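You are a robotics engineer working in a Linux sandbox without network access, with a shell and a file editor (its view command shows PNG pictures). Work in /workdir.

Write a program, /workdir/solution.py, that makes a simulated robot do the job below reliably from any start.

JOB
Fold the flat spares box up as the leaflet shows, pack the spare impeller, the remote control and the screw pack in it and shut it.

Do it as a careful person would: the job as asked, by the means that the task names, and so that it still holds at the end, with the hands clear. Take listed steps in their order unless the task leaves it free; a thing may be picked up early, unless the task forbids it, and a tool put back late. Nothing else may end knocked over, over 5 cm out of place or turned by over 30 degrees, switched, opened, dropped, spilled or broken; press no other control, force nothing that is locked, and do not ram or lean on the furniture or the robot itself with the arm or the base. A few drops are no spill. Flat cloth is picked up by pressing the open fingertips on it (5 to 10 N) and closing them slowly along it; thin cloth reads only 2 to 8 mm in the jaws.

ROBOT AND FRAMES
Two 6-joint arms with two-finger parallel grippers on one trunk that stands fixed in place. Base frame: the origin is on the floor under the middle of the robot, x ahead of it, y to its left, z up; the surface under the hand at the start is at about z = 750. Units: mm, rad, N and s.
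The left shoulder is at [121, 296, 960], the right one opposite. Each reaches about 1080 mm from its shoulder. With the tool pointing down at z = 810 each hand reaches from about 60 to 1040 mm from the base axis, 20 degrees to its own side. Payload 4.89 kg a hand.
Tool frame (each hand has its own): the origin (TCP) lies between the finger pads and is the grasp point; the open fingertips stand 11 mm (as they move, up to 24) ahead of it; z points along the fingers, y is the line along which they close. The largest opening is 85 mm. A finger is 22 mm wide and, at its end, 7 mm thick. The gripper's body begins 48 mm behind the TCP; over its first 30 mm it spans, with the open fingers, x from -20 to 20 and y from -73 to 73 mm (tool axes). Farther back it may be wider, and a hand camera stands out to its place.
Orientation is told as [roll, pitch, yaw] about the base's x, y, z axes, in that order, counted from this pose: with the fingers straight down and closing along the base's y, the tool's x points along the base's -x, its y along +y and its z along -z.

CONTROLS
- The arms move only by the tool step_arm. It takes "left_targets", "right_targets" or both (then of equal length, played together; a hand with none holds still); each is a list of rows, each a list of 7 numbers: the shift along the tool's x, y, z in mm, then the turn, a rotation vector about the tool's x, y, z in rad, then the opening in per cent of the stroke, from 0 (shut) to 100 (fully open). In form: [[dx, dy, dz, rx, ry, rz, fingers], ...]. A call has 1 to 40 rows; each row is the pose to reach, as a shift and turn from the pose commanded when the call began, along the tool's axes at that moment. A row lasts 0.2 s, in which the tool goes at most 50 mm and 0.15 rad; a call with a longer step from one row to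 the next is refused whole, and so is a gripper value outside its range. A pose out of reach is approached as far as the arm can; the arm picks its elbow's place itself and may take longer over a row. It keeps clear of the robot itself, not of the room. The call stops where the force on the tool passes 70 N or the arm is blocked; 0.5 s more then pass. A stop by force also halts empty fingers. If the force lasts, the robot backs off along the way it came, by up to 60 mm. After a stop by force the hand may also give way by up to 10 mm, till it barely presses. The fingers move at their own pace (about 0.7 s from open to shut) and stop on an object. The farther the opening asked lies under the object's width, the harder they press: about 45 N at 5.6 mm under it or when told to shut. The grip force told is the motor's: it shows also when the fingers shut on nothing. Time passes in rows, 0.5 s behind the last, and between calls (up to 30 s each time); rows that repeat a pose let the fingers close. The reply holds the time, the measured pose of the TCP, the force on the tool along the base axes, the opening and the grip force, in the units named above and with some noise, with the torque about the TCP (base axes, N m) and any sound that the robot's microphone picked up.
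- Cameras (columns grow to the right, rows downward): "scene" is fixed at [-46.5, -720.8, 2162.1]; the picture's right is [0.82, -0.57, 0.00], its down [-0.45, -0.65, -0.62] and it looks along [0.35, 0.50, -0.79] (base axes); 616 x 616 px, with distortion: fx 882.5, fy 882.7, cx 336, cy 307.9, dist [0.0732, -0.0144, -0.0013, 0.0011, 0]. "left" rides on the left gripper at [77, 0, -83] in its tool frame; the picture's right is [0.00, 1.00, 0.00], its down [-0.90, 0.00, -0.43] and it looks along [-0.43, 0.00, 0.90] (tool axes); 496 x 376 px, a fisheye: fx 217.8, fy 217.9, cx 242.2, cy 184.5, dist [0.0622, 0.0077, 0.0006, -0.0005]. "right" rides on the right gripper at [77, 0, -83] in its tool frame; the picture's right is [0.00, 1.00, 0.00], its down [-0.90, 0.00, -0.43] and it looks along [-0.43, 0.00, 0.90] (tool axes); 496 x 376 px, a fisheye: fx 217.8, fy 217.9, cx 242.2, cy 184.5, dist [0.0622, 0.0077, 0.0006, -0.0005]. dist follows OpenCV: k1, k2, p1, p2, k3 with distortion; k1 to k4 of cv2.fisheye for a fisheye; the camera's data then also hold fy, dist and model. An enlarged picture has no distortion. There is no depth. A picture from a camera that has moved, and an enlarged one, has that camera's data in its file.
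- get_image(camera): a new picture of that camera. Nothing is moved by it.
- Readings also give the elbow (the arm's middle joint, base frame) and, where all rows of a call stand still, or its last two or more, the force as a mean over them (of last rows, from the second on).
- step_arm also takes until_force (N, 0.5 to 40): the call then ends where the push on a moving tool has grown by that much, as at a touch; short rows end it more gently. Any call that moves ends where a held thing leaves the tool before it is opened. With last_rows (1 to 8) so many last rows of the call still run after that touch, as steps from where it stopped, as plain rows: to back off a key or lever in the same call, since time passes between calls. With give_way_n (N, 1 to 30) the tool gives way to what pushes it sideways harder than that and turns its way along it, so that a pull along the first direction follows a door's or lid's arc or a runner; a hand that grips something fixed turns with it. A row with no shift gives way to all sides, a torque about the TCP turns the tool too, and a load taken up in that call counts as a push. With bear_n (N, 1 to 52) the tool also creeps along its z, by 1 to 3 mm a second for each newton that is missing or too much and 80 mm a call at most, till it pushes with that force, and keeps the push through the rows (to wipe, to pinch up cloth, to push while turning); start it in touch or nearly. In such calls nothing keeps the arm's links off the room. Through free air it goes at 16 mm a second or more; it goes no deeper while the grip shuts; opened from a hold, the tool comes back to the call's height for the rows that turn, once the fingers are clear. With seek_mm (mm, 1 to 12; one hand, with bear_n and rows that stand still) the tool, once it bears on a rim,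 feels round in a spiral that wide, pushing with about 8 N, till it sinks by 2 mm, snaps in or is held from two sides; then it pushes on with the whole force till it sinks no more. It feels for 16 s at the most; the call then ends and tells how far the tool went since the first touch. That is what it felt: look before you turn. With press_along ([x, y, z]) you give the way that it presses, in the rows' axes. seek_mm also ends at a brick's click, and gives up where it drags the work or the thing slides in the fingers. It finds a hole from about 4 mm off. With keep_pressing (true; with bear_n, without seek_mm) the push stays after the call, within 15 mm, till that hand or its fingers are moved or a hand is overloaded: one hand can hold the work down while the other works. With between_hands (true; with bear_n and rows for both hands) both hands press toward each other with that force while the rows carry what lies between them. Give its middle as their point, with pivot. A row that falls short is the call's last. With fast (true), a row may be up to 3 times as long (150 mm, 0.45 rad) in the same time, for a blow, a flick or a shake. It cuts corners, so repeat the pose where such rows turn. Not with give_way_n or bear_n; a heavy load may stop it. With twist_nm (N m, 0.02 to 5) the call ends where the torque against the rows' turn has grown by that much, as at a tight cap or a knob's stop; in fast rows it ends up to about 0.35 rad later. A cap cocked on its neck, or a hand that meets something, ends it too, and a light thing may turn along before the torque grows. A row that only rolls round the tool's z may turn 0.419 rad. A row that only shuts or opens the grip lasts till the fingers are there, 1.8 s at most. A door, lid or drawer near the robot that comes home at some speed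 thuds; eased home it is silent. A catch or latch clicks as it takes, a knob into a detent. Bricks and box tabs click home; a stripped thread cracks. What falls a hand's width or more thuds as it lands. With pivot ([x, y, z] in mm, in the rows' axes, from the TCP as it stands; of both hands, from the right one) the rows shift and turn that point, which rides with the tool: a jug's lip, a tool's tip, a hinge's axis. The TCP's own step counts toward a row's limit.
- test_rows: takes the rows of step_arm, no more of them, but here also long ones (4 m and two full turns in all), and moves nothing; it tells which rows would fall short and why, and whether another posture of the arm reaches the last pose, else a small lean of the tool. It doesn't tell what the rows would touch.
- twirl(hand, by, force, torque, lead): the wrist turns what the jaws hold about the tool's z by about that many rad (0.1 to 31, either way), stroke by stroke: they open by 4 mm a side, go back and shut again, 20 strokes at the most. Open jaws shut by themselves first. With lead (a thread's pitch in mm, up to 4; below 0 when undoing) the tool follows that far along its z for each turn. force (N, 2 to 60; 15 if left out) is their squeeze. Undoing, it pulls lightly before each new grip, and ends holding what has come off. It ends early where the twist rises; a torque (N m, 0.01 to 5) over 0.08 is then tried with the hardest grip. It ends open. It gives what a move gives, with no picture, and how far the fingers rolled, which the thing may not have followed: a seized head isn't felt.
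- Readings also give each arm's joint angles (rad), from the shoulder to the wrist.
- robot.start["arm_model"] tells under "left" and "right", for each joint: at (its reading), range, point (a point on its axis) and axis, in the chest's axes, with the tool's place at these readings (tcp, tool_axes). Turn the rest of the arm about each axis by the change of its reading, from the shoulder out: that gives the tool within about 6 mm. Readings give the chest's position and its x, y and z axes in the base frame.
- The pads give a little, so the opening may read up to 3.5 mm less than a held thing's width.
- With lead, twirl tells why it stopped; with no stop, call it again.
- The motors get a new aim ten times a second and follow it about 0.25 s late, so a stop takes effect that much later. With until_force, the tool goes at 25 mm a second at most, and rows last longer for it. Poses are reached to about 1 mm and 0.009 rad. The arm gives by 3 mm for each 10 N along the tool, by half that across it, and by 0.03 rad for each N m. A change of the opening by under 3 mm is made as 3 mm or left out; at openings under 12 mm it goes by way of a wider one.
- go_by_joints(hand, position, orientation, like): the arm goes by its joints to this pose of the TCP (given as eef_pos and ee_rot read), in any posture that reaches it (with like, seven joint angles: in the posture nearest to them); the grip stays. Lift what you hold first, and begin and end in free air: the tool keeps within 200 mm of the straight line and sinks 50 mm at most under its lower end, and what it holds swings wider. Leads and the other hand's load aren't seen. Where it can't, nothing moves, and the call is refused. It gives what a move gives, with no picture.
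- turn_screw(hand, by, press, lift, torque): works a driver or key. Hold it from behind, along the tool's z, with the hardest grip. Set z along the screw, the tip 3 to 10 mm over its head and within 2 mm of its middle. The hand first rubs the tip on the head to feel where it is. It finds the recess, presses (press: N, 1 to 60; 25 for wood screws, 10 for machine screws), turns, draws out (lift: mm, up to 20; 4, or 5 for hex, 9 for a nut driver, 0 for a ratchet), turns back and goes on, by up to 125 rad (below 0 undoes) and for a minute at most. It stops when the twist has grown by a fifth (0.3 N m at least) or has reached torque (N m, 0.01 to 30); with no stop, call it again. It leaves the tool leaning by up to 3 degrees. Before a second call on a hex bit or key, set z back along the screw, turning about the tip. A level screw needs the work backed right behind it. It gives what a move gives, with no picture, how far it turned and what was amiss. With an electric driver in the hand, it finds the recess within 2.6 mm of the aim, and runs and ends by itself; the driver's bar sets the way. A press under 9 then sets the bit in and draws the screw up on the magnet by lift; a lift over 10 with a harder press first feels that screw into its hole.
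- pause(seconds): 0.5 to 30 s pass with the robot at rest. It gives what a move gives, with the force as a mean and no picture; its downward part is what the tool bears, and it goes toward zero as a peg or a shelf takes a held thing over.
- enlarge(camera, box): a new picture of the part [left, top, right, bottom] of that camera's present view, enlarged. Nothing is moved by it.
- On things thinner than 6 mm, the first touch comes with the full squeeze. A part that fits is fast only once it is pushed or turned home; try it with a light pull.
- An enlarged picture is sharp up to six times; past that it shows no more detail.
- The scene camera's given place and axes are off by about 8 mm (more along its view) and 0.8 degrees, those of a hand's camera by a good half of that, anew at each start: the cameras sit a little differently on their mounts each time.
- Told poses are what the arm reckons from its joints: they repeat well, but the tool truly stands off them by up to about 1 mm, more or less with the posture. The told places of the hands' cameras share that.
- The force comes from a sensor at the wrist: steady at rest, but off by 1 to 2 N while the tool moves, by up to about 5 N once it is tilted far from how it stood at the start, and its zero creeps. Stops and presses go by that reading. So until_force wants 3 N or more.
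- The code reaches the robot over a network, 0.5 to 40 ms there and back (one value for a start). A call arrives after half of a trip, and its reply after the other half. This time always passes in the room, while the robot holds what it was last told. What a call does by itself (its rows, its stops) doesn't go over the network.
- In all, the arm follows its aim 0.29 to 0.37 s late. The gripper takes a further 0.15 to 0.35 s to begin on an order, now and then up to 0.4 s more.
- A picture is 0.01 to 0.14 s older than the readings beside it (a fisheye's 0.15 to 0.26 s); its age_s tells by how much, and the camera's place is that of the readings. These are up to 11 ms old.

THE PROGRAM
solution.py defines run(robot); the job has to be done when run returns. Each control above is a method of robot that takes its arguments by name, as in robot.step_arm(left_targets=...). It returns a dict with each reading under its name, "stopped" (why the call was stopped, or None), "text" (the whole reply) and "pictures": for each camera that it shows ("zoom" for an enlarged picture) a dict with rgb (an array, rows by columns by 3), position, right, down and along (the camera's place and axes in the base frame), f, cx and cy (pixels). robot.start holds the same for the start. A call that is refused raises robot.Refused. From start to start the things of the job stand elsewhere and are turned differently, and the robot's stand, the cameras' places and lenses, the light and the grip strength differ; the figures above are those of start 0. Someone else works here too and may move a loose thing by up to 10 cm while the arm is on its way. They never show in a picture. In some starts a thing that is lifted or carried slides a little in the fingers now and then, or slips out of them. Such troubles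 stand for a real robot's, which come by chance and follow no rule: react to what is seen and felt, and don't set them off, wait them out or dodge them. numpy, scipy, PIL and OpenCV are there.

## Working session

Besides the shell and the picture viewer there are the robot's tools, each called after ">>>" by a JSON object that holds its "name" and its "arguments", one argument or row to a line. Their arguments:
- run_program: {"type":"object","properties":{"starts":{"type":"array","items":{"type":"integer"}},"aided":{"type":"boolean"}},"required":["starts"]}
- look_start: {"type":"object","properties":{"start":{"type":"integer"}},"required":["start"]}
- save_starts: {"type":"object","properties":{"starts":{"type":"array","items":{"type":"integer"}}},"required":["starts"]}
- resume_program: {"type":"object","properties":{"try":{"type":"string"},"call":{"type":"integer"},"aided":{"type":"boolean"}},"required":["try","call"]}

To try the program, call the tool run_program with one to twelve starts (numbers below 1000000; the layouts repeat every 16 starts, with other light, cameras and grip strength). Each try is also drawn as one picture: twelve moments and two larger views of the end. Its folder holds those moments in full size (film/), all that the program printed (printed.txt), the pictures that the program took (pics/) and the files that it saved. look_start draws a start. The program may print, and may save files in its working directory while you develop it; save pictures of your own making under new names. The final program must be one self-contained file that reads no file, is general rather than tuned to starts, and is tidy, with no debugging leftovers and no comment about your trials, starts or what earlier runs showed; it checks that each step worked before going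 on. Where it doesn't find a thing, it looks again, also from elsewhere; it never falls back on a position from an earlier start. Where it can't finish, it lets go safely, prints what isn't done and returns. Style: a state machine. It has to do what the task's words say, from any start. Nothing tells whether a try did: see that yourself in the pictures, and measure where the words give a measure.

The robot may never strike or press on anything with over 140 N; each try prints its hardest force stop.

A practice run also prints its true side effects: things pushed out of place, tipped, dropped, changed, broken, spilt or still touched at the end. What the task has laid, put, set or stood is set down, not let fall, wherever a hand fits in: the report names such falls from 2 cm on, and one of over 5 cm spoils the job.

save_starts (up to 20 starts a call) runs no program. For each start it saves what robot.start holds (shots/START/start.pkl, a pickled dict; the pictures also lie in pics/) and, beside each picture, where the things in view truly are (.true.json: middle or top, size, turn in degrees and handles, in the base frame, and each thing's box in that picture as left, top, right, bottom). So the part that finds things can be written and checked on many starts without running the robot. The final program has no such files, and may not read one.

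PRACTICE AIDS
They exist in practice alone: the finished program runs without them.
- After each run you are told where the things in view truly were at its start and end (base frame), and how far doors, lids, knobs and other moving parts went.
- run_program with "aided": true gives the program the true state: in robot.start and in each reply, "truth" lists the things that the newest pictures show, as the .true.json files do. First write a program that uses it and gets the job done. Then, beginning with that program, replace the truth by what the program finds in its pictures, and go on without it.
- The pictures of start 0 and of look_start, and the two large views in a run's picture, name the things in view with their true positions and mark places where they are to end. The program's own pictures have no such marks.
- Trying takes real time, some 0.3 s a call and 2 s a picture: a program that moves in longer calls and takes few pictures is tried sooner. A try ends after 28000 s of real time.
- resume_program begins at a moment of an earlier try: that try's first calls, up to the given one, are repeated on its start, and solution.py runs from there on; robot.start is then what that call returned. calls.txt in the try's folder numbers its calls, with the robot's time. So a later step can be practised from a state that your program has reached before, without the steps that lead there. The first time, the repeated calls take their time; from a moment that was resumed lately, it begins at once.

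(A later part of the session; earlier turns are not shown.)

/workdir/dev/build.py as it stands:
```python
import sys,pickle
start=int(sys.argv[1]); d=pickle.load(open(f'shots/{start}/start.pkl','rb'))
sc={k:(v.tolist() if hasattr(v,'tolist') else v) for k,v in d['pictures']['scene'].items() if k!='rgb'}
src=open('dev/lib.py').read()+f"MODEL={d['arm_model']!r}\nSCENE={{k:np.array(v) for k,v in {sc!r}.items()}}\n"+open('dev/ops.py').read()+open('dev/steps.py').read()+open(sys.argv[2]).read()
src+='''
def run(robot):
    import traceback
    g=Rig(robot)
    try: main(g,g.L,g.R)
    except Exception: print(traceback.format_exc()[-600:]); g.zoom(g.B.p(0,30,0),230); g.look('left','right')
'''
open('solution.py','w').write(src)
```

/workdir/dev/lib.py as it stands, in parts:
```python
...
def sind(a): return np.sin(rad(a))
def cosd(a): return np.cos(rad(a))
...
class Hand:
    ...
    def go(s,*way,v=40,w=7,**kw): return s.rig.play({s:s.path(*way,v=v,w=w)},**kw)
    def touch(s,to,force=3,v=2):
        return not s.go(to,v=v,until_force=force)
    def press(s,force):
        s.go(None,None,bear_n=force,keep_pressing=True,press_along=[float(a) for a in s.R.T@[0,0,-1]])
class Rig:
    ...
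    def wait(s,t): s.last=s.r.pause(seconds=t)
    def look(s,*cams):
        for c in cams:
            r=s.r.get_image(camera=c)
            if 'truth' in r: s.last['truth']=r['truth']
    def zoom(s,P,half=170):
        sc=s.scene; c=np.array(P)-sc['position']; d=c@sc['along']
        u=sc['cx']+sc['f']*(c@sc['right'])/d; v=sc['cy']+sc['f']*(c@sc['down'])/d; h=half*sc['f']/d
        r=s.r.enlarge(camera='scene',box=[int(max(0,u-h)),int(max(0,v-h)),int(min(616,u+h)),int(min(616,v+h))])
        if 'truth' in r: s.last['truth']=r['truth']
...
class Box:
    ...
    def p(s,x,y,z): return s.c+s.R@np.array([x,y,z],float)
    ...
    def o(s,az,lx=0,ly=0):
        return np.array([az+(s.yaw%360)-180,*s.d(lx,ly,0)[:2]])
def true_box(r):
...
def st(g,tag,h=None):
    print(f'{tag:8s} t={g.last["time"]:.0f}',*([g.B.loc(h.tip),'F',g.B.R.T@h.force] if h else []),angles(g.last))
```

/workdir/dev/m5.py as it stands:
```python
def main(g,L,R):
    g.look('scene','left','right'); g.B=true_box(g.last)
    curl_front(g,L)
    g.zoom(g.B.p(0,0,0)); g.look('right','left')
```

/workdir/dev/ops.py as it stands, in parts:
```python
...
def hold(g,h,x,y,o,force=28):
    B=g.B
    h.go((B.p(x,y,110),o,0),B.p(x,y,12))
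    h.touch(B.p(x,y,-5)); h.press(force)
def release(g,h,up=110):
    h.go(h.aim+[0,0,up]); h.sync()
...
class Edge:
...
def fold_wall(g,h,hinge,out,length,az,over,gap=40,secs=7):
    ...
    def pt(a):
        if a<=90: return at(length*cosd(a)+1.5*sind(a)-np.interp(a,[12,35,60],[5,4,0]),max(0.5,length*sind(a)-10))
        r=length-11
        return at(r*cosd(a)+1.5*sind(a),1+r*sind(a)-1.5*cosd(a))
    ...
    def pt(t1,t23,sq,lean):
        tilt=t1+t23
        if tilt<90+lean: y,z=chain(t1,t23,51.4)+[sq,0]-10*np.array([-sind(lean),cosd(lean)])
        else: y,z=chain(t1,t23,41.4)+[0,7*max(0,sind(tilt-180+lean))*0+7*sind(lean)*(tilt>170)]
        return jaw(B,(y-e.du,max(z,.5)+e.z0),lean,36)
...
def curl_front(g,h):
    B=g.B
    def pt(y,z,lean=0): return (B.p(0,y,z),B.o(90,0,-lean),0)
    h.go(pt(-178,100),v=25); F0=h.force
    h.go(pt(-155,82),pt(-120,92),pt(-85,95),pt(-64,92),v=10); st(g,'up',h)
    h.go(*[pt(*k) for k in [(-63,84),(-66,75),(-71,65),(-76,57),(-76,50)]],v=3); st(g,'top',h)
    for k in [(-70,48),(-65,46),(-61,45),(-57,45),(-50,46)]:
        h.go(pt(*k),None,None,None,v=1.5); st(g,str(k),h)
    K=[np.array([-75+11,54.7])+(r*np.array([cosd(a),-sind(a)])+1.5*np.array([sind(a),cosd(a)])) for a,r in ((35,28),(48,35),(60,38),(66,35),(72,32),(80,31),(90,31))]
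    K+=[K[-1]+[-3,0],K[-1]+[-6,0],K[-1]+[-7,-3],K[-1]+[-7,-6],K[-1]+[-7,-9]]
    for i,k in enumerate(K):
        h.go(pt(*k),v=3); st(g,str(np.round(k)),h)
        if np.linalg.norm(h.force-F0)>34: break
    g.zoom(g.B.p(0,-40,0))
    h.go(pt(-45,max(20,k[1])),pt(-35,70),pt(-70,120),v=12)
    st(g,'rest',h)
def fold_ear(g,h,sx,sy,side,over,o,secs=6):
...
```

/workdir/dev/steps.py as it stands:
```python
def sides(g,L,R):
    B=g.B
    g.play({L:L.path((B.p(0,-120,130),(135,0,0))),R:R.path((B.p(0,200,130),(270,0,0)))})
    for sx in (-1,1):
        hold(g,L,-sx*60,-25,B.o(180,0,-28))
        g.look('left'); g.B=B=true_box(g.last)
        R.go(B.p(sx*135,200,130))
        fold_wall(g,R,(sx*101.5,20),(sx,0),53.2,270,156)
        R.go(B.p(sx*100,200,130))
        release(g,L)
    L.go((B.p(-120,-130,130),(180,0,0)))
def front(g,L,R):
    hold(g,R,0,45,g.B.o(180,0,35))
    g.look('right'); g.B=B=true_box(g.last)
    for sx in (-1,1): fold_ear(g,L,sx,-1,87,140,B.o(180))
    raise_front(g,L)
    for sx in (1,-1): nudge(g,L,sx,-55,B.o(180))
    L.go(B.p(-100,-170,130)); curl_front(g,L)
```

```bash
cd /workdir; d=$(ls -d runs/* | tail -1); cat $d/log.txt
```

```text
up       t=203 [  0.1 -65.3  91.4] F [-0.5 -3.7  1. ] fw=91 iw=26 lbe=-12 lfe=91 ls=84 rbe=-13 rfe=91 rs=84 wt=15 box(620,-119,0;181,t0)
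top      t=207 [ -0.2 -74.9  58.3] F [ 1.6 -0.4 16.5] fw=83 iw=30 lbe=-12 lfe=89 ls=85 rbe=-13 rfe=89 rs=85 wt=68 box(620,-119,0;181,t0)
(-70, 48) t=209 [ -0.2 -69.   57.1] F [ 3.1 -0.1 19.2] fw=88 iw=20 lbe=-12 lfe=96 ls=86 rbe=-13 rfe=96 rs=86 wt=73 box(620,-119,0;181,t0)
(-65, 46) t=211 [ -0.3 -66.4  56.8] F [ 4.7 -6.6 23.4] fw=91 iw=18 lbe=-12 lfe=99 ls=87 rbe=-13 rfe=99 rs=87 wt=74 box(620,-119,0;181,t0)
(-61, 45) t=213 [ -1.2 -64.1  56.5] F [  2.4 -10.7  24.6] fw=91 iw=16 lbe=-12 lfe=100 ls=87 rbe=-13 rfe=100 rs=87 wt=75 box(620,-119,0;181,t0)
(-57, 45) t=215 [ -2.2 -60.1  56. ] F [  1.5 -10.2  24.3] fw=91 iw=16 lbe=-12 lfe=100 ls=87 rbe=-13 rfe=100 rs=87 wt=76 box(620,-119,0;181,t0)
(-50, 46) t=217 [ -1.6 -51.   53.9] F [-1.8 -4.  17.4] fw=91 iw=29 lbe=-12 lfe=99 ls=88 rbe=-13 rfe=99 rs=88 wt=74 box(620,-119,0;181,t0)
[-40.  40.] t=218 [ -0.2 -40.4  41.7] F [-0.5  0.3  4.6] fw=91 iw=30 lbe=-12 lfe=93 ls=89 rbe=-13 rfe=93 rs=89 wt=91 box(620,-119,0;181,t0)
[-39.  30.] t=220 [ -0.  -38.7  32.3] F [-0.4  1.6  5.3] fw=90 iw=34 lbe=-12 lfe=92 ls=90 rbe=-13 rfe=92 rs=90 wt=98 box(620,-119,0;181,t0)
[-44.  23.] t=221 [  0.2 -42.6  24.8] F [0.4 2.9 4.9] fw=90 iw=47 lbe=-12 lfe=91 ls=90 rbe=-13 rfe=91 rs=90 wt=98 box(620,-119,0;181,t0)
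[-48.  23.] t=222 [  0.5 -45.5  23.5] F [0.9 5.9 0.6] fw=90 iw=52 lbe=-12 lfe=90 ls=90 rbe=-13 rfe=90 rs=90 wt=98 box(620,-119,0;181,t0)
[-53.  25.] t=223 [  0.7 -49.9  24. ] F [-0.4  6.1 -1. ] fw=90 iw=59 lbe=-12 lfe=90 ls=90 rbe=-13 rfe=90 rs=90 wt=98 box(620,-119,0;181,t0)
[-57.  24.] t=224 [  0.8 -52.2  24.3] F [-0.9 12.8 -0.1] fw=89 iw=63 lbe=-12 lfe=90 ls=90 rbe=-13 rfe=90 rs=90 wt=97 box(620,-119,0;181,t0)
[-62.  24.] t=225 [  0.8 -54.2  26.5] F [ 1.  21.8  2.6] fw=89 iw=63 lbe=-12 lfe=90 ls=90 rbe=-13 rfe=90 rs=90 wt=97 box(620,-118,0;181,t0)
[-66.  24.] t=226 [  0.6 -56.   28.1] F [ 1.  25.6  5.7] fw=89 iw=64 lbe=-12 lfe=90 ls=90 rbe=-13 rfe=90 rs=90 wt=96 box(620,-117,0;181,t0)
[-68.  24.] t=227 [  0.9 -57.5  30. ] F [ 2.2 27.8  9.3] fw=89 iw=64 lbe=-12 lfe=90 ls=90 rbe=-13 rfe=90 rs=90 wt=96 box(619,-116,0;181,t0)
[-70.  21.] t=228 [  0.8 -57.7  30. ] F [ 3.2 28.9 14.3] fw=89 iw=64 lbe=-12 lfe=90 ls=90 rbe=-13 rfe=90 rs=90 wt=96 box(619,-116,0;181,t0)
[-70.  18.] t=229 [  0.8 -57.9  30. ] F [ 4.7 28.2 20.6] fw=89 iw=64 lbe=-12 lfe=90 ls=90 rbe=-13 rfe=90 rs=90 wt=96 box(619,-116,0;181,t0)
rest     t=232 [  0.5 -70.6 119.4] F [-0.2  0.5 -0.2] fw=52 iw=35 lbe=-12 lfe=85 ls=86 rbe=-13 rfe=85 rs=87 wt=56 box(620,-116,0;181,t0)
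```

```bash
cd /workdir; tail -22 runs/027_start3/log.txt; sed -n '/def curl_front/,/def fold_ear/p' runs/027_start3/solution.py; tail -22 runs/026_start3/log.txt;sed -n '/def curl_front/,/def fold_ear/p' runs/026_start3/solution.py
```

```text
up       t=203 [  0.2 -65.4  91.2] F [ 1.  -3.8  0.9] fw=91 iw=26 lbe=-12 lfe=91 ls=84 rbe=-13 rfe=91 rs=84 wt=15 box(620,-119,0;181,t0)
(-60, 84) t=204 [ -0.2 -59.9  85.5] F [-0.  -0.6  4.6] fw=91 iw=33 lbe=-12 lfe=91 ls=84 rbe=-13 rfe=91 rs=84 wt=19 box(620,-119,0;181,t0)
(-62, 75) t=205 [ -0.3 -62.   77.2] F [ 1.1 -0.1  5.7] fw=91 iw=38 lbe=-12 lfe=91 ls=84 rbe=-13 rfe=91 rs=84 wt=22 box(620,-119,0;181,t0)
(-66, 65) t=207 [ -0.2 -64.7  68. ] F [-0.3  2.   7.1] fw=90 iw=50 lbe=-12 lfe=92 ls=84 rbe=-13 rfe=92 rs=84 wt=25 box(620,-119,0;181,t0)
(-70, 57) t=208 [ -0.1 -68.9  61.5] F [-0.8  1.7  9.1] fw=85 iw=70 lbe=-12 lfe=89 ls=84 rbe=-13 rfe=89 rs=84 wt=25 box(620,-119,0;181,t0)
(-71, 52) t=209 [  0.1 -69.6  60.9] F [ 1.6  0.6 18.8] fw=84 iw=70 lbe=-12 lfe=89 ls=84 rbe=-13 rfe=89 rs=84 wt=27 box(620,-119,0;181,t0)
(-71, 48) t=210 [ -0.  -69.7  60.2] F [ 3.8 -0.7 26.4] fw=84 iw=68 lbe=-12 lfe=89 ls=84 rbe=-13 rfe=89 rs=84 wt=32 box(620,-119,0;181,t0)
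pressed  t=214 [ -0.  -70.4  58.5] F [ 2.9 -1.2 21.8] fw=81 iw=56 lbe=-12 lfe=88 ls=84 rbe=-13 rfe=88 rs=84 wt=52 box(620,-119,0;181,t0)
slid     t=216 [  0.6 -38.6  57.7] F [-0.1 -1.4  3. ] fw=91 iw=53 lbe=-12 lfe=93 ls=84 rbe=-13 rfe=93 rs=84 wt=41 box(620,-119,0;181,t0)
[-36.  49.] t=218 [  0.3 -36.1  50.6] F [-0.1 -0.6  3.6] fw=91 iw=61 lbe=-12 lfe=94 ls=84 rbe=-13 rfe=94 rs=84 wt=46 box(620,-119,0;181,t0)
[-36.  41.] t=219 [ -0.  -36.4  43.1] F [0.5 0.5 5.7] fw=91 iw=70 lbe=-12 lfe=94 ls=85 rbe=-13 rfe=94 rs=85 wt=50 box(620,-119,0;181,t0)
[-40.  33.] t=220 [  0.1 -38.4  36.4] F [-0.2  1.8  6.7] fw=91 iw=83 lbe=-12 lfe=93 ls=85 rbe=-13 rfe=93 rs=85 wt=48 box(620,-119,0;181,t0)
[-45.  26.] t=222 [  0.  -43.3  29.2] F [0.2 3.5 6.5] fw=88 iw=96 lbe=-12 lfe=89 ls=86 rbe=-13 rfe=89 rs=86 wt=49 box(620,-119,0;181,t0)
[-50.  22.] t=223 [  0.3 -47.5  24.9] F [0.7 6.1 5.4] fw=89 iw=104 lbe=-12 lfe=89 ls=86 rbe=-13 rfe=89 rs=86 wt=50 box(620,-119,0;181,t0)
[-56.  19.] t=224 [  0.3 -53.3  21.8] F [0.2 7.4 5.8] fw=89 iw=110 lbe=-12 lfe=90 ls=87 rbe=-13 rfe=90 rs=87 wt=53 box(620,-119,0;181,t0)
[-62.  18.] t=225 [  0.3 -60.2  19. ] F [0.3 5.5 1.9] fw=90 iw=117 lbe=-12 lfe=90 ls=88 rbe=-13 rfe=90 rs=88 wt=58 box(620,-119,0;181,t0)
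[-66.  18.] t=226 [  0.2 -62.6  18.6] F [-0.3  8.2  0.4] fw=90 iw=120 lbe=-12 lfe=90 ls=88 rbe=-13 rfe=90 rs=88 wt=58 box(620,-119,0;181,t0)
[-68.  18.] t=227 [  0.2 -62.6  18.6] F [-1.4 16.5  0.1] fw=90 iw=120 lbe=-12 lfe=90 ls=88 rbe=-13 rfe=90 rs=88 wt=58 box(620,-118,0;181,t0)
rest     t=230 [  0.9 -70.  119. ] F [-0.2  0.3 -0.5] fw=52 iw=66 lbe=-12 lfe=85 ls=86 rbe=-13 rfe=85 rs=87 wt=31 box(620,-118,0;181,t0)
def curl_front(g,h):
    B=g.B
    def pt(y,z,lean=0): return (B.p(0,y,z),B.o(90,0,-lean),0)
    h.go(pt(-178,100),v=25); F0=h.force
    h.go(pt(-155,82),pt(-120,92),pt(-85,95),pt(-64,92),v=10); st(g,'up',h)
    for k in [(-60,84),(-62,75),(-66,65),(-70,57),(-71,52),(-71,48)]:
        h.go(pt(*k),v=3); st(g,str(k),h)
        if np.linalg.norm(h.force-F0)>30: break
    g.wait(3); st(g,'pressed',h)
    h.go(pt(-70,58),pt(-55,59),pt(-38,57),v=4); st(g,'slid',h)
    K=[np.array([-75+11,55.5])+(r*np.array([cosd(a),-sind(a)])+1.5*np.array([sind(a),cosd(a)])) for a,r in ((15,29),(30,31),(45,33),(60,35),(70,36),(80,37),(90,37))]
    K+=[K[-1]+[-3,0],K[-1]+[-6,0]]
    for i,k in enumerate(K):
        h.go(pt(*k),v=3); st(g,str(np.round(k)),h)
        if np.linalg.norm(h.force-F0)>24: break
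    g.zoom(g.B.p(0,-40,0))
    h.go(pt(-45,max(25,k[1])),pt(-35,70),pt(-70,120),v=12)
    st(g,'rest',h)
def fold_ear(g,h,sx,sy,side,over,o,secs=6):
under    t=168 [  -1.  -170.7    3.1] F [ 0.3 -6.9  0.3] iw=9 lbe=-12 lfe=81 ls=81 rbe=-13 rfe=80 rs=83 wt=1 box(619,-119,0;181,t0)
raised   t=177 [ -1.  -43.8 103.5] F [ 1.2 -0.6  0.5] fw=88 iw=22 lbe=-12 lfe=89 ls=81 rbe=-13 rfe=89 rs=81 wt=11 box(620,-119,0;181,t0)
rest     t=180 [  -0.6 -169.8  115.3] F [ 1.5  1.  -1.1] fw=46 iw=13 lbe=-12 lfe=82 ls=81 rbe=-13 rfe=80 rs=81 wt=4 box(620,-119,0;181,t0)
nudge    t=184 [112.3 -54.2  44. ] F [ 0.6  0.1 -0.3] fw=45 iw=13 lbe=-12 lfe=82 ls=81 rbe=-13 rfe=88 rs=92 wt=4 box(620,-119,0;181,t0)
rest     t=187 [129.4 -54.8 130.4] F [ 0.1  0.5 -0.2] fw=45 iw=13 lbe=-12 lfe=82 ls=81 rbe=-13 rfe=83 rs=86 wt=4 box(620,-119,0;181,t0)
nudge    t=191 [-114.7  -54.4   43.7] F [-1.3  0.3 -0.3] fw=45 iw=13 lbe=-12 lfe=87 ls=90 rbe=-13 rfe=83 rs=86 wt=4 box(620,-119,0;181,t0)
rest     t=195 [-130.9  -55.   130.5] F [ 0.   0.2 -0.2] fw=45 iw=13 lbe=-12 lfe=83 ls=86 rbe=-13 rfe=83 rs=86 wt=4 box(620,-119,0;181,t0)
up       t=203 [ -0.8 -37.9  95.5] F [-0.4 -1.6  3. ] fw=91 iw=30 lbe=-12 lfe=91 ls=84 rbe=-13 rfe=91 rs=84 wt=17 box(620,-119,0;181,t0)
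[-48  94] t=204 [ -0.9 -46.4  96.8] F [0.6 1.4 5.7] fw=84 iw=34 lbe=-12 lfe=89 ls=84 rbe=-13 rfe=89 rs=84 wt=17 box(620,-119,0;181,t0)
[-44.  91.] t=206 [ -0.9 -42.3  93.1] F [1.5 1.3 5.2] fw=85 iw=38 lbe=-12 lfe=89 ls=84 rbe=-13 rfe=89 rs=84 wt=18 box(620,-119,0;181,t0)
[-38.  81.] t=207 [ -1.  -35.9  84. ] F [-0.5  0.9  4.4] fw=84 iw=50 lbe=-12 lfe=89 ls=84 rbe=-13 rfe=89 rs=84 wt=19 box(620,-119,0;181,t0)
[-34.  71.] t=208 [ -1.  -33.1  72. ] F [1.1 0.6 2.9] fw=83 iw=66 lbe=-12 lfe=88 ls=84 rbe=-13 rfe=88 rs=84 wt=19 box(620,-119,0;181,t0)
[-32.  61.] t=210 [ -0.9 -30.9  62.4] F [1.7 1.3 3. ] fw=84 iw=77 lbe=-12 lfe=89 ls=84 rbe=-13 rfe=89 rs=84 wt=19 box(620,-119,0;181,t0)
[-29.  49.] t=211 [ -0.8 -28.5  50.6] F [-0.8  0.5  2.8] fw=87 iw=89 lbe=-12 lfe=89 ls=84 rbe=-13 rfe=89 rs=84 wt=19 box(620,-119,0;181,t0)
[-33.  41.] t=213 [ -1.2 -31.7  43.3] F [-1.4  0.9  3.2] fw=86 iw=100 lbe=-12 lfe=89 ls=84 rbe=-13 rfe=89 rs=84 wt=19 box(620,-119,0;181,t0)
[-39.  34.] t=214 [ -0.9 -35.1  35.3] F [0.4 5.5 2.5] fw=88 iw=114 lbe=-12 lfe=89 ls=85 rbe=-13 rfe=89 rs=85 wt=17 box(620,-119,0;181,t0)
[-46.  28.] t=215 [ -0.8 -42.2  28.6] F [-0.6  5.8  1.5] fw=90 iw=127 lbe=-12 lfe=90 ls=86 rbe=-13 rfe=90 rs=86 wt=17 box(620,-119,0;181,t0)
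[-54.  23.] t=217 [ -0.8 -47.6  24.1] F [-1.6 13.4  0.1] fw=90 iw=127 lbe=-12 lfe=90 ls=87 rbe=-13 rfe=90 rs=87 wt=27 box(620,-118,0;181,t0)
[-62.  20.] t=218 [ -0.7 -56.2  19.3] F [-1.7 14.6 -2.2] fw=90 iw=126 lbe=-12 lfe=90 ls=87 rbe=-13 rfe=90 rs=87 wt=44 box(620,-118,0;181,t0)
[-65.  20.] t=219 [ -0.6 -60.1  17.8] F [-2.3 13.6 -4.6] fw=91 iw=124 lbe=-12 lfe=90 ls=88 rbe=-13 rfe=90 rs=88 wt=51 box(620,-118,0;181,t0)
[-68.  20.] t=220 [ -0.3 -61.2  17.6] F [-2.4 19.3 -4.5] fw=91 iw=123 lbe=-12 lfe=90 ls=88 rbe=-13 rfe=90 rs=88 wt=54 box(620,-118,0;181,t0)
rest     t=223 [ -1.4 -69.4 119.4] F [-0.3  0.5 -0.6] fw=52 iw=72 lbe=-12 lfe=85 ls=86 rbe=-13 rfe=85 rs=87 wt=25 box(620,-118,0;181,t0)
def curl_front(g,h):
    B=g.B
    def pt(y,z,lean=0): return (B.p(0,y,z),B.o(90,0,-lean),0)
    h.go(pt(-178,100),v=25)
    h.go(pt(-155,84),pt(-120,97),pt(-80,100),pt(-55,97),pt(-38,95),v=10); st(g,'up',h)
    K=[(-48,94)]+[chain(83,t,51.4) for t in (62,74,86,97)]+[chain(t1,t,r)+[11,0] for t1,t,r in ((88,108,39),(89,120,37),(90,135,35),(90,150,34),(90,165,34),(90,180,35))]
    K+=[K[-1]+[-3,0],K[-1]+[-6,0]]; F0=h.force
    for i,k in enumerate(K):
        h.go(pt(*k),v=3); st(g,str(np.round(k)),h)
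        if np.linalg.norm(h.force-F0)>24: break
    g.zoom(g.B.p(0,-40,0))
    if i>9: h.go(pt(-45,25),pt(-45,70),pt(-70,120),v=12)
    else: h.go(*[pt(*k) for k in K[i::-1]],pt(-80,110),v=12)
    st(g,'rest',h)
def fold_ear(g,h,sx,sy,side,over,o,secs=6):
```

```bash
cd /workdir; python3 - <<'E'
s=open('dev/ops.py').read()
old=s[s.index("    h.go(*[pt(*k) for k in [(-63,84)"):s.index("    g.zoom(g.B.p(0,-40,0))")]
new='''    h.go(*[pt(*k) for k in [(-63,84),(-66,75),(-71,65),(-73,60)]],v=3); st(g,'top',h)
    h.go(pt(-55,59),pt(-38,57),v=4); st(g,'slid',h)
    K=[np.array([-75+11,55.5])+(r*np.array([cosd(a),-sind(a)])+1.5*np.array([sind(a),cosd(a)])) for a,r in ((15,29),(30,31),(45,33),(60,33),(70,33),(80,33),(90,33))]
    K+=[K[-1]+[-3,0],K[-1]+[-7,0]]+[K[-1]+[-8,-d] for d in (2,4,6,8,10,12,14)]
    for i,k in enumerate(K):
        h.go(pt(*k),v=3); st(g,str(np.round(k)),h)
        if np.linalg.norm(h.force-F0)>40: break
'''
s=s.replace(old,new)
open('dev/ops.py','w').write(s)
E
python3 dev/build.py 3 dev/m5.py
```

```text
(no output)
```

>>> {"name": "resume_program", "arguments": {
  "try": "026_start3",
  "call": 89,
  "aided": true
}}

```text
start 3: the program ran to its end; ended at 228 s after 28 calls; force stops 0; side effects: kit box is still touched; picture: runs/030_start3/film.png
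truly, at the start (base frame, mm): flat spares box middle [619.0, 110.0, 751.0], turned 156.0 degrees; spare impeller middle [980.0, 269.0, 760.0], turned -56.0 degrees; flat spares box inside top [618.0, 108.0, 753.0], turned 156.0 degrees; remote control middle [641.0, 405.0, 758.0], turned -117.0 degrees; screw pack middle [742.0, 425.0, 760.0], turned 108.0 degrees; flat spares box right front ear middle [545.0, 260.0, 751.0], turned to -0.0 degrees (shut 90.0, open 0.0); flat spares box lid middle [533.0, -83.0, 751.0], turned to 0.0 degrees (shut 90.0, open 0.0); flat spares box back wall middle [575.0, 11.0, 751.0], turned to -0.0 degrees (shut 90.0, open 0.0); flat spares box left lid wing middle [639.0, -134.0, 751.0], turned to 0.0 degrees (shut 90.0, open 0.0); flat spares box right lid wing middle [425.0, -39.0, 751.0], turned to 0.0 degrees (shut 90.0, open 0.0); flat spares box left back ear middle [692.0, -40.0, 751.0], turned to 0.0 degrees (shut 90.0, open 0.0); flat spares box lid flap middle [493.0, -173.0, 751.0], turned to 0.0 degrees (shut 90.0, open 0.0); flat spares box right back ear middle [458.0, 64.0, 751.0], turned to 0.0 degrees (shut 90.0, open 0.0); flat spares box inner wall middle [687.0, 263.0, 751.0], turned to -0.0 degrees (shut 90.0, open 0.0); flat spares box wall top middle [675.0, 236.0, 751.0], turned to -0.0 degrees (shut 90.0, open 0.0); flat spares box front wall middle [663.0, 209.0, 751.0], turned to -0.0 degrees (shut 90.0, open 0.0)
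truly, at the end (base frame, mm): flat spares box middle [620.0, -118.0, 751.0], turned -179.0 degrees; spare impeller middle [980.0, 269.0, 760.0], turned -56.0 degrees; flat spares box inside top [620.0, -119.0, 753.0], turned -179.0 degrees; remote control middle [641.0, 405.0, 758.0], turned -117.0 degrees; screw pack middle [742.0, 425.0, 760.0], turned 108.0 degrees; flat spares box back wall middle [622.0, -226.0, 751.0], turned to 0.0 degrees (shut 90.0, open 0.0); flat spares box inner wall middle [617.0, -27.0, 810.0], turned to 69.1 degrees (shut 90.0, open 0.0); flat spares box wall top middle [617.0, -3.0, 797.0], turned to 35.6 degrees (shut 90.0, open 0.0); flat spares box right side middle [517.0, -120.0, 778.0], turned to 86.6 degrees (shut 90.0, open 0.0); flat spares box left side middle [723.0, -115.0, 778.0], turned to 86.5 degrees (shut 90.0, open 0.0); flat spares box right back ear middle [513.0, -227.0, 778.0], turned to -12.6 degrees (shut 90.0, open 0.0); flat spares box left back ear middle [732.0, -222.0, 778.0], turned to -12.5 degrees (shut 90.0, open 0.0); flat spares box front wall middle [617.0, -20.0, 773.0], turned to 51.9 degrees (shut 90.0, open 0.0); flat spares box left front ear middle [692.0, -35.0, 780.0], turned to 84.6 degrees (shut 90.0, open 0.0); flat spares box right front ear middle [544.0, -39.0, 780.0], turned to 84.7 degrees (shut 90.0, open 0.0); flat spares box lid middle [625.0, -329.0, 751.0], turned to -0.0 degrees (shut 90.0, open 0.0)
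truly, parts that move: flat spares box right front ear turns from 90 (shut) to 0 (open) degrees: -0 at the start, -0 to 96.7 on the way, 84.7 at the end; flat spares box lid turns from 90 (shut) to 0 (open) degrees: 0 at the start, 0 to 0 on the way, -0 at the end; flat spares box back wall turns from 90 (shut) to 0 (open) degrees: -0 at the start, -0 to -0 on the way, 0 at the end; flat spares box left lid wing turns from 90 (shut) to 0 (open) degrees: 0 at the start, 0 to 0 on the way, 0 at the end; flat spares box right lid wing turns from 90 (shut) to 0 (open) degrees: 0 at the start, 0 to 0 on the way, 0 at the end; flat spares box left back ear turns from 90 (shut) to 0 (open) degrees: 0 at the start, -12.5 to 0 on the way, -12.5 at the end; flat spares box lid flap turns from 90 (shut) to 0 (open) degrees: 0 at the start, 0 to 0 on the way, 0 at the end; flat spares box right back ear turns from 90 (shut) to 0 (open) degrees: 0 at the start, -12.6 to 0 on the way, -12.6 at the end
```

```bash
cd /workdir; d=$(ls -d runs/* | tail -1); cat $d/log.txt
```

```text
up       t=203 [  0.3 -65.3  90.9] F [-0.3 -3.9  1.2] fw=91 iw=26 lbe=-12 lfe=91 ls=84 rbe=-13 rfe=91 rs=84 wt=15 box(620,-119,0;181,t0)
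top      t=206 [ -0.2 -71.3  64.2] F [-0.1  1.9  8.4] fw=88 iw=35 lbe=-12 lfe=90 ls=84 rbe=-13 rfe=90 rs=84 wt=45 box(620,-119,0;181,t0)
slid     t=208 [ -0.4 -38.6  58.4] F [-0.  -2.1  4.3] fw=91 iw=31 lbe=-12 lfe=97 ls=84 rbe=-13 rfe=97 rs=84 wt=59 box(620,-119,0;181,t0)
[-36.  49.] t=210 [ -0.6 -36.   53.2] F [-0.6 -2.4  8.4] fw=91 iw=42 lbe=-12 lfe=96 ls=85 rbe=-13 rfe=96 rs=85 wt=58 box(620,-119,0;181,t0)
[-36.  41.] t=211 [ -1.1 -35.9  44.2] F [-0.4  0.4  6.7] fw=91 iw=61 lbe=-12 lfe=95 ls=85 rbe=-13 rfe=95 rs=85 wt=56 box(620,-119,0;181,t0)
[-40.  33.] t=212 [ -0.6 -38.7  36.7] F [-0.2  1.8  6.1] fw=90 iw=76 lbe=-12 lfe=93 ls=86 rbe=-13 rfe=93 rs=86 wt=55 box(620,-119,0;181,t0)
[-46.  28.] t=213 [ -0.1 -44.7  29.5] F [-0.7  3.2  5.2] fw=88 iw=90 lbe=-12 lfe=89 ls=86 rbe=-13 rfe=89 rs=86 wt=56 box(620,-119,0;181,t0)
[-51.  25.] t=214 [ -0.1 -48.4  26.6] F [-2.1  5.7  2.9] fw=89 iw=97 lbe=-12 lfe=89 ls=86 rbe=-13 rfe=89 rs=86 wt=56 box(620,-119,0;181,t0)
[-57.  23.] t=215 [  0.1 -53.4  24.1] F [-0.3  7.7  2.9] fw=89 iw=105 lbe=-12 lfe=90 ls=87 rbe=-13 rfe=90 rs=87 wt=57 box(620,-119,0;181,t0)
[-62.  22.] t=216 [  0.1 -58.8  22.1] F [0.  9.9 0.2] fw=90 iw=112 lbe=-12 lfe=90 ls=87 rbe=-13 rfe=90 rs=87 wt=60 box(620,-119,0;181,t0)
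[-66.  22.] t=217 [  0.1 -62.9  21.1] F [-0.4  7.2 -0.1] fw=90 iw=118 lbe=-12 lfe=90 ls=88 rbe=-13 rfe=90 rs=88 wt=61 box(620,-118,0;181,t0)
[-70.  22.] t=218 [  0.1 -63.2  21.2] F [-2.3 18.6 -0.1] fw=90 iw=119 lbe=-12 lfe=90 ls=88 rbe=-13 rfe=90 rs=88 wt=61 box(620,-118,0;181,t0)
[-70.  20.] t=219 [  0.2 -63.7  21.3] F [-2.  21.2  1. ] fw=90 iw=119 lbe=-12 lfe=90 ls=88 rbe=-13 rfe=90 rs=88 wt=61 box(620,-118,0;181,t0)
[-70.  18.] t=220 [  0.3 -63.8  21.3] F [-0.6 17.9  5.3] fw=90 iw=119 lbe=-12 lfe=90 ls=88 rbe=-13 rfe=90 rs=88 wt=61 box(620,-118,0;181,t0)
[-70.  16.] t=221 [  0.2 -63.8  21.1] F [ 0.2 17.3  8.2] fw=90 iw=119 lbe=-12 lfe=90 ls=88 rbe=-13 rfe=90 rs=88 wt=61 box(620,-118,0;181,t0)
[-70.  14.] t=222 [  0.2 -63.8  19.3] F [-0.  17.6  8.4] fw=90 iw=118 lbe=-12 lfe=90 ls=88 rbe=-13 rfe=90 rs=88 wt=61 box(620,-118,0;181,t0)
[-70.  12.] t=222 [  0.2 -63.8  18.6] F [ 1.6 17.2 12.6] fw=90 iw=118 lbe=-12 lfe=90 ls=88 rbe=-13 rfe=90 rs=88 wt=61 box(620,-118,0;181,t0)
[-70.  10.] t=223 [  0.2 -63.8  18.5] F [ 2.7 16.3 16.7] fw=90 iw=117 lbe=-12 lfe=90 ls=88 rbe=-13 rfe=90 rs=88 wt=62 box(620,-118,0;181,t0)
[-70.   8.] t=224 [  0.2 -63.9  18.2] F [ 3.  15.9 18.6] fw=90 iw=115 lbe=-12 lfe=90 ls=88 rbe=-13 rfe=90 rs=88 wt=65 box(620,-118,0;181,t0)
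rest     t=228 [  0.2 -70.5 119.4] F [ 0.4  0.7 -0.3] fw=52 iw=69 lbe=-12 lfe=85 ls=86 rbe=-13 rfe=85 rs=87 wt=36 box(620,-118,0;181,t0)
```

```bash
cd /workdir; python3 - <<'E'
s=open('dev/ops.py').read()
old=s[s.index("    K=[np.array([-75+11,55.5])"):s.index("    g.zoom(g.B.p(0,-40,0))")]
new='''    K=[np.array([-75+11,55.5])+(r*np.array([cosd(a),-sind(a)])+1.5*np.array([sind(a),cosd(a)])) for a,r in ((15,29),(30,31),(45,33),(60,33),(70,33),(80,33),(90,33))]
    h.go(*[pt(*k) for k in K],v=3); st(g,'rolled',h)
    K=[K[-1]+[-3,0],K[-1]+[-9,0]]+[K[-1]+[-10-d/4,-d] for d in (6,12,15,18,21,24)]
    for i,k in enumerate(K):
        h.go(pt(*k),v=3); st(g,str(np.round(k)),h)
        if np.linalg.norm(h.force-F0)>50: break
'''
s=s.replace(old,new)
open('dev/ops.py','w').write(s)
E
python3 dev/build.py 3 dev/m5.py
```

```text
(no output)
```

>>> {"name": "resume_program", "arguments": {
  "try": "026_start3",
  "call": 89,
  "aided": true
}}

```text
start 3: the program ran to its end; ended at 225 s after 21 calls; force stops 0; side effects: kit box is still touched; picture: runs/031_start3/film.png
truly, at the start (base frame, mm): flat spares box middle [619.0, 110.0, 751.0], turned 156.0 degrees; spare impeller middle [980.0, 269.0, 760.0], turned -56.0 degrees; flat spares box inside top [618.0, 108.0, 753.0], turned 156.0 degrees; remote control middle [641.0, 405.0, 758.0], turned -117.0 degrees; screw pack middle [742.0, 425.0, 760.0], turned 108.0 degrees; flat spares box right front ear middle [545.0, 260.0, 751.0], turned to -0.0 degrees (shut 90.0, open 0.0); flat spares box lid middle [533.0, -83.0, 751.0], turned to 0.0 degrees (shut 90.0, open 0.0); flat spares box back wall middle [575.0, 11.0, 751.0], turned to -0.0 degrees (shut 90.0, open 0.0);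 flat spares box left lid wing middle [639.0, -134.0, 751.0], turned to 0.0 degrees (shut 90.0, open 0.0); flat spares box right lid wing middle [425.0, -39.0, 751.0], turned to 0.0 degrees (shut 90.0, open 0.0); flat spares box left back ear middle [692.0, -40.0, 751.0], turned to 0.0 degrees (shut 90.0, open 0.0); flat spares box lid flap middle [493.0, -173.0, 751.0], turned to 0.0 degrees (shut 90.0, open 0.0); flat spares box right back ear middle [458.0, 64.0, 751.0], turned to 0.0 degrees (shut 90.0, open 0.0); flat spares box inner wall middle [687.0, 263.0, 751.0], turned to -0.0 degrees (shut 90.0, open 0.0); flat spares box wall top middle [675.0, 236.0, 751.0], turned to -0.0 degrees (shut 90.0, open 0.0); flat spares box front wall middle [663.0, 209.0, 751.0], turned to -0.0 degrees (shut 90.0, open 0.0)
truly, at the end (base frame, mm): flat spares box middle [620.0, -117.0, 751.0], turned -179.0 degrees; spare impeller middle [980.0, 269.0, 760.0], turned -56.0 degrees; flat spares box inside top [620.0, -119.0, 753.0], turned -179.0 degrees; remote control middle [641.0, 405.0, 758.0], turned -117.0 degrees; screw pack middle [742.0, 425.0, 760.0], turned 108.0 degrees; flat spares box back wall middle [622.0, -225.0, 752.0], turned to 0.0 degrees (shut 90.0, open 0.0); flat spares box wall top middle [618.0, -39.0, 805.0], turned to 80.3 degrees (shut 90.0, open 0.0); flat spares box inner wall middle [618.0, -42.0, 780.0], turned to 98.8 degrees (shut 90.0, open 0.0); flat spares box front wall middle [617.0, -35.0, 778.0], turned to 89.5 degrees (shut 90.0, open 0.0); flat spares box right side middle [518.0, -120.0, 778.0], turned to 88.8 degrees (shut 90.0, open 0.0); flat spares box right back ear middle [514.0, -227.0, 778.0], turned to -12.6 degrees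 (shut 90.0, open 0.0); flat spares box left side middle [722.0, -114.0, 778.0], turned to 88.8 degrees (shut 90.0, open 0.0); flat spares box left back ear middle [731.0, -221.0, 778.0], turned to -12.5 degrees (shut 90.0, open 0.0); flat spares box right front ear middle [545.0, -41.0, 779.0], turned to 89.6 degrees (shut 90.0, open 0.0); flat spares box left front ear middle [690.0, -37.0, 779.0], turned to 89.6 degrees (shut 90.0, open 0.0); flat spares box lid middle [625.0, -328.0, 752.0], turned to -0.0 degrees (shut 90.0, open 0.0)
truly, parts that move: flat spares box right front ear turns from 90 (shut) to 0 (open) degrees: -0 at the start, -0 to 96.7 on the way, 89.6 at the end; flat spares box lid turns from 90 (shut) to 0 (open) degrees: 0 at the start, 0 to 0 on the way, -0 at the end; flat spares box back wall turns from 90 (shut) to 0 (open) degrees: -0 at the start, -0 to -0 on the way, 0 at the end; flat spares box left lid wing turns from 90 (shut) to 0 (open) degrees: 0 at the start, 0 to 0 on the way, 0 at the end; flat spares box right lid wing turns from 90 (shut) to 0 (open) degrees: 0 at the start, 0 to 0 on the way, 0 at the end; flat spares box left back ear turns from 90 (shut) to 0 (open) degrees: 0 at the start, -12.5 to 0 on the way, -12.5 at the end; flat spares box lid flap turns from 90 (shut) to 0 (open) degrees: 0 at the start, 0 to 0 on the way, 0 at the end; flat spares box right back ear turns from 90 (shut) to 0 (open) degrees: 0 at the start, -12.6 to 0 on the way, -12.6 at the end
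```

```bash
cd /workdir; d=$(ls -d runs/* | tail -1); cat $d/log.txt
```

```text
up       t=203 [  0.1 -65.5  91.4] F [-0.3 -3.7  1. ] fw=91 iw=26 lbe=-12 lfe=91 ls=84 rbe=-13 rfe=91 rs=84 wt=15 box(620,-119,0;181,t0)
top      t=206 [ -0.2 -71.1  64.5] F [-0.1  1.9  8.5] fw=88 iw=34 lbe=-12 lfe=90 ls=84 rbe=-13 rfe=90 rs=84 wt=44 box(620,-119,0;181,t0)
slid     t=208 [  0.1 -38.6  58.5] F [-0.3 -2.3  4.2] fw=91 iw=31 lbe=-12 lfe=97 ls=84 rbe=-13 rfe=97 rs=84 wt=59 box(620,-119,0;181,t0)
rolled   t=213 [ -0.4 -55.   26.2] F [-2.2 18.7  5. ] fw=89 iw=108 lbe=-12 lfe=89 ls=87 rbe=-13 rfe=89 rs=87 wt=55 box(620,-119,0;181,t0)
[-66.  22.] t=214 [ -0.1 -59.6  24.3] F [-2.7 14.3  1.3] fw=90 iw=113 lbe=-12 lfe=90 ls=87 rbe=-13 rfe=90 rs=87 wt=59 box(620,-118,0;181,t0)
[-72.  22.] t=215 [  0.1 -63.7  23.6] F [-1.4 22.4  1.1] fw=90 iw=118 lbe=-12 lfe=90 ls=88 rbe=-13 rfe=90 rs=88 wt=61 box(620,-118,0;181,t0)
[-74.  16.] t=216 [ -0.  -64.   23.5] F [-0.6 25.8 11.3] fw=90 iw=118 lbe=-12 lfe=90 ls=88 rbe=-13 rfe=90 rs=88 wt=61 box(620,-118,0;181,t0)
[-76.  10.] t=217 [  0.2 -64.   19.5] F [-0.5 30.3 14.8] fw=90 iw=117 lbe=-12 lfe=90 ls=88 rbe=-13 rfe=90 rs=88 wt=62 box(620,-117,0;181,t0)
[-76.   8.] t=218 [  0.1 -64.4  18.3] F [ 0.  33.  18.1] fw=90 iw=116 lbe=-12 lfe=90 ls=88 rbe=-13 rfe=90 rs=88 wt=64 box(620,-117,0;181,t0)
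[-77.   4.] t=219 [  0.2 -64.5  18. ] F [ 0.8 32.3 24.4] fw=90 iw=114 lbe=-12 lfe=90 ls=88 rbe=-13 rfe=90 rs=88 wt=66 box(620,-117,0;181,t0)
[-78.   2.] t=220 [  0.1 -64.6  17.7] F [ 1.1 34.5 28.9] fw=90 iw=111 lbe=-12 lfe=90 ls=88 rbe=-13 rfe=90 rs=88 wt=69 box(620,-117,0;181,t0)
[-78.  -2.] t=221 [  0.1 -64.7  17.2] F [ 4.  33.1 34.9] fw=90 iw=107 lbe=-12 lfe=90 ls=88 rbe=-13 rfe=90 rs=88 wt=73 box(620,-117,0;181,t0)
   ! heard: click, click
rest     t=225 [  0.7 -70.7 119.1] F [-0.3  0.3 -0.3] fw=90 iw=99 lbe=-12 lfe=90 ls=89 rbe=-13 rfe=90 rs=89 wt=80 box(620,-117,0;181,t0)
```

```bash
cd /workdir
tail -5 runs/031_start3/calls.txt
cat >> dev/ops.py <<'E'
def hold_top(g,h,o,force=35):
    B=g.B
    h.go((B.p(0,-78,110),o,0),B.p(0,-78,66))
    h.touch(B.p(0,-78,45)); h.press(force)
def lift_lid(g,h,to=50):
    B=g.B
    def pt(a,r,z,gap): return (B.p(0,81.5+r*cosd(a)-z*sind(a),1.5+r*sind(a)+z*cosd(a)),B.o(180,0,-a),gap)
    h.go(pt(0,203,110,30),pt(0,203,22,30)); h.go(pt(0,203,22,0)); st(g,'grip',h)
    h.go(*[pt(a,203,22,0) for a in np.linspace(2,to,20)]); g.wait(3); st(g,'lifted',h)
    h.go(*[pt(a,203,22,0) for a in np.linspace(to,to*.5,6)]); a=to*.5
    h.go(pt(a,203,22,30)); h.go(pt(a,203,70,30)); st(g,'rest',h)
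E
cat >> dev/steps.py <<'E'
def back(g,L,R):
    release(g,R); R.go((g.B.p(0,200,130),(180,0,0)))
    hold_top(g,L,g.B.o(90,0,-20)); st(g,'seated',L)
    g.look('left','right'); g.B=B=true_box(g.last)
    for sx in (-1,1): fold_ear(g,R,sx,1,88,145,B.o(180))
    release(g,L)
def lid_parts(g,L,R):
    B=g.B
    R.go((B.p(0,330,130),(180,0,0)))
    hold(g,L,0,160,B.o(90,0,-25)); g.look('left','right'); g.B=B=true_box(g.last)
    fold_wall(g,R,(0,287.8),(0,1),44.2,180,168)
    R.go((B.p(0,340,130),(270,0,0))); release(g,L)
    for sx in (-1,1):
        hold(g,L,-sx*50,200,B.o(180,0,-28))
        g.look('left','right'); g.B=B=true_box(g.last)
        R.go(B.p(sx*135,340,130))
        fold_wall(g,R,(sx*97,245),(sx,0),45,270,163)
        R.go(B.p(sx*100,340,130))
        release(g,L)
    hold_top(g,L,g.B.o(90,0,-20))
    g.look('left','right'); g.B=B=true_box(g.last)
    lift_lid(g,R)
E
cat > dev/m6.py <<'E'
def main(g,L,R):
    g.look('scene','left','right'); g.B=true_box(g.last)
    back(g,L,R); g.zoom(g.B.p(0,60,0),230)
    lid_parts(g,L,R)
    g.zoom(g.B.p(0,100,0),250); g.look('right','left')
E
python3 dev/build.py 3 dev/m6.py; cat dev/dry.py; python3 dev/dry.py 3 r; cat log.txt | grep -v ' t=' | tail -30
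```

```text
106 221.1 s enlarge
107 224.8 s step_arm
108 224.8 s enlarge
109 224.8 s get_image
110 224.9 s get_image
"""offline run of solution.py against an ideal kinematic robot (guard checks only)"""
import sys,pickle,numpy as np
from scipy.spatial.transform import Rotation as Rot
start=int(sys.argv[1]); S={}
exec(open('solution.py').read(),S)
d=pickle.load(open(f'shots/{start}/start.pkl','rb'))
class Fake:
    def __init__(s):
        s.start={k:v for k,v in d.items() if k!='pictures'}; s.s=dict(s.start); s.s['stopped']=None; s.s['text']=''; s.s['truth']=[]
        s.arms={n:S['Arm'](d['arm_model'][n],np.array([0,0,960.])) for n in ('left','right')}
    def step_arm(s,until_force=None,**kw):
        s.s=dict(s.s); s.s['stopped']=None; n=0
        for h,a in s.arms.items():
            rows=kw.get(h+'_targets')
            if not rows: continue
            p=np.array(s.s[h+'_eef_pos'],float); R=Rot.from_euler('xyz',s.s[h+'_ee_rot']).as_matrix()@S['R0']
            Q=np.array(s.s[h+'_joint angles'],float); q=Q[a.k]; prev=np.zeros(6); n=len(rows)
            for r in rows:
                assert np.linalg.norm(np.array(r[:3])-prev[:3])<=50.01,'step'
                assert (Rot.from_rotvec(r[3:6])*Rot.from_rotvec(prev[3:]).inv()).magnitude()<=.1501,'turn'
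                prev=np.array(r[:6]); P=p+R@r[:3]; RR=R@Rot.from_rotvec(r[3:6]).as_matrix(); q,e=a.ik(q,P,RR); gap=r[6]*.85
                low=(P+RR[:,2]*S['reach'](gap))[2]-abs(RR[2,1])*gap/2
                if until_force and low<750.5: P[2]+=750.5-low; s.s['stopped']='as was asked'; break
            Q[a.k]=q; s.s.update({h+'_eef_pos':P,h+'_ee_rot':Rot.from_matrix(RR@S['R0'].T).as_euler('xyz'),h+'_joint angles':Q,h+'_opening':gap})
        s.s['time']+=.2*n+.5
        return s.s
    def pause(s,seconds): s.s['time']+=seconds; return s.s
    def get_image(s,**k): return s.s
    enlarge=get_image
S['true_box']=lambda r:S['Box']([620,-120],180)
S['DRY']=True
S['st']=lambda g,tag,h=None:None
S['print']=print
f=Fake()
if len(sys.argv)>2:
    def m0(g,L,R):
        B=g.B=S['Box']([620,-120],180); g.play({L:L.path((B.p(0,-150,130),(180,0,0),0)),R:R.path((B.p(0,45,3),B.o(180,0,35),0))})
        m1(g,L,R)
    m1=S['main']; S['main']=m0
S['run'](f); print('time',f.s['time'])
   near 2 block-links [('right', array([ 620., -352.,  784.]))]
Traceback (most recent call last):
  File "<string>", line 334, in run
  File "/workdir/dev/dry.py", line 38, in m0
    m1(g,L,R)
    ~~^^^^^^^
  File "<string>", line 328, in main
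  File "<string>", line 313, in lid_parts
  File "<string>", line 219, in fold_wall
  File "<string>", line 89, in go
  File "<string>", line 113, in play
  File "<string>", line 109, in guard
RuntimeError: arms

time 69.3
```

```bash
cd /workdir; sed -i 's/hold(g,L,0,160,B.o(90,0,-25))/hold(g,L,0,148,B.o(90,0,-31))/' dev/steps.py; python3 dev/build.py 3 dev/m6.py; python3 dev/dry.py 3 r
```

```text
   near 22 links-links [('right', array([ 662., -365.,  787.]))]
   near 22 links-links [('right', array([ 714., -365.,  885.]))]
   near 22 links-links [('right', array([ 578., -365.,  787.]))]
   near 22 links-links [('right', array([ 526., -365.,  885.]))]
time 186.79999999999993
```

>>> {"name": "resume_program", "arguments": {
  "try": "031_start3",
  "call": 107,
  "aided": true
}}

```text
start 3: the program ran to its end; ended at 421 s after 94 calls; force stops 0; side effects: kit box front is still touched; kit box roll is still touched; picture: runs/032_start3/film.png
truly, at the start (base frame, mm): flat spares box middle [619.0, 110.0, 751.0], turned 156.0 degrees; spare impeller middle [980.0, 269.0, 760.0], turned -56.0 degrees; flat spares box inside top [618.0, 108.0, 753.0], turned 156.0 degrees; remote control middle [641.0, 405.0, 758.0], turned -117.0 degrees; screw pack middle [742.0, 425.0, 760.0], turned 108.0 degrees; flat spares box right front ear middle [545.0, 260.0, 751.0], turned to -0.0 degrees (shut 90.0, open 0.0); flat spares box lid middle [533.0, -83.0, 751.0], turned to 0.0 degrees (shut 90.0, open 0.0); flat spares box back wall middle [575.0, 11.0, 751.0], turned to -0.0 degrees (shut 90.0, open 0.0); flat spares box left lid wing middle [639.0, -134.0, 751.0], turned to 0.0 degrees (shut 90.0, open 0.0); flat spares box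 right lid wing middle [425.0, -39.0, 751.0], turned to 0.0 degrees (shut 90.0, open 0.0); flat spares box left back ear middle [692.0, -40.0, 751.0], turned to 0.0 degrees (shut 90.0, open 0.0); flat spares box lid flap middle [493.0, -173.0, 751.0], turned to 0.0 degrees (shut 90.0, open 0.0); flat spares box right back ear middle [458.0, 64.0, 751.0], turned to 0.0 degrees (shut 90.0, open 0.0); flat spares box inner wall middle [687.0, 263.0, 751.0], turned to -0.0 degrees (shut 90.0, open 0.0); flat spares box wall top middle [675.0, 236.0, 751.0], turned to -0.0 degrees (shut 90.0, open 0.0); flat spares box front wall middle [663.0, 209.0, 751.0], turned to -0.0 degrees (shut 90.0, open 0.0)
truly, at the end (base frame, mm): flat spares box middle [622.0, -117.0, 752.0], turned -179.0 degrees; spare impeller middle [980.0, 269.0, 760.0], turned -56.0 degrees; flat spares box inside top [622.0, -119.0, 753.0], turned -179.0 degrees; remote control middle [641.0, 405.0, 758.0], turned -117.0 degrees; screw pack middle [742.0, 425.0, 760.0], turned 108.0 degrees; flat spares box wall top middle [620.0, -40.0, 805.0], turned to 80.3 degrees (shut 90.0, open 0.0); flat spares box inner wall middle [620.0, -43.0, 779.0], turned to 98.8 degrees (shut 90.0, open 0.0); flat spares box front wall middle [620.0, -36.0, 778.0], turned to 90.5 degrees (shut 90.0, open 0.0); flat spares box right front ear middle [547.0, -41.0, 779.0], turned to 90.6 degrees (shut 90.0, open 0.0); flat spares box left front ear middle [693.0, -38.0, 779.0], turned to 90.6 degrees (shut 90.0, open 0.0); flat spares box lid flap middle [628.0, -395.0, 819.0], turned to 89.6 degrees (shut 90.0, open 0.0); flat spares box right side middle [520.0, -120.0, 778.0], turned to 88.8 degrees (shut 90.0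, open 0.0); flat spares box left side middle [724.0, -115.0, 778.0], turned to 88.8 degrees (shut 90.0, open 0.0); flat spares box lid middle [627.0, -325.0, 780.0], turned to 1.3 degrees (shut 90.0, open 0.0); flat spares box right lid wing middle [531.0, -326.0, 801.0], turned to 94.4 degrees (shut 90.0, open 0.0); flat spares box left lid wing middle [722.0, -322.0, 801.0], turned to 93.4 degrees (shut 90.0, open 0.0)
truly, parts that move: flat spares box right front ear turns from 90 (shut) to 0 (open) degrees: -0 at the start, -0 to 96.7 on the way, 90.6 at the end; flat spares box lid turns from 90 (shut) to 0 (open) degrees: 0 at the start, 0 to 15 on the way, 1.3 at the end; flat spares box back wall turns from 90 (shut) to 0 (open) degrees: -0 at the start, -0.1 to 38.6 on the way, 12 at the end; flat spares box left lid wing turns from 90 (shut) to 0 (open) degrees: 0 at the start, 0 to 157.8 on the way, 93.4 at the end; flat spares box right lid wing turns from 90 (shut) to 0 (open) degrees: 0 at the start, 0 to 159.4 on the way, 94.4 at the end; flat spares box left back ear turns from 90 (shut) to 0 (open) degrees: 0 at the start, -12.5 to 147.3 on the way, 86.6 at the end; flat spares box lid flap turns from 90 (shut) to 0 (open) degrees: 0 at the start, 0 to 164.6 on the way, 89.6 at the end; flat spares box right back ear turns from 90 (shut) to 0 (open) degrees: 0 at the start, -12.6 to 144.2 on the way, 84.7 at the end
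```

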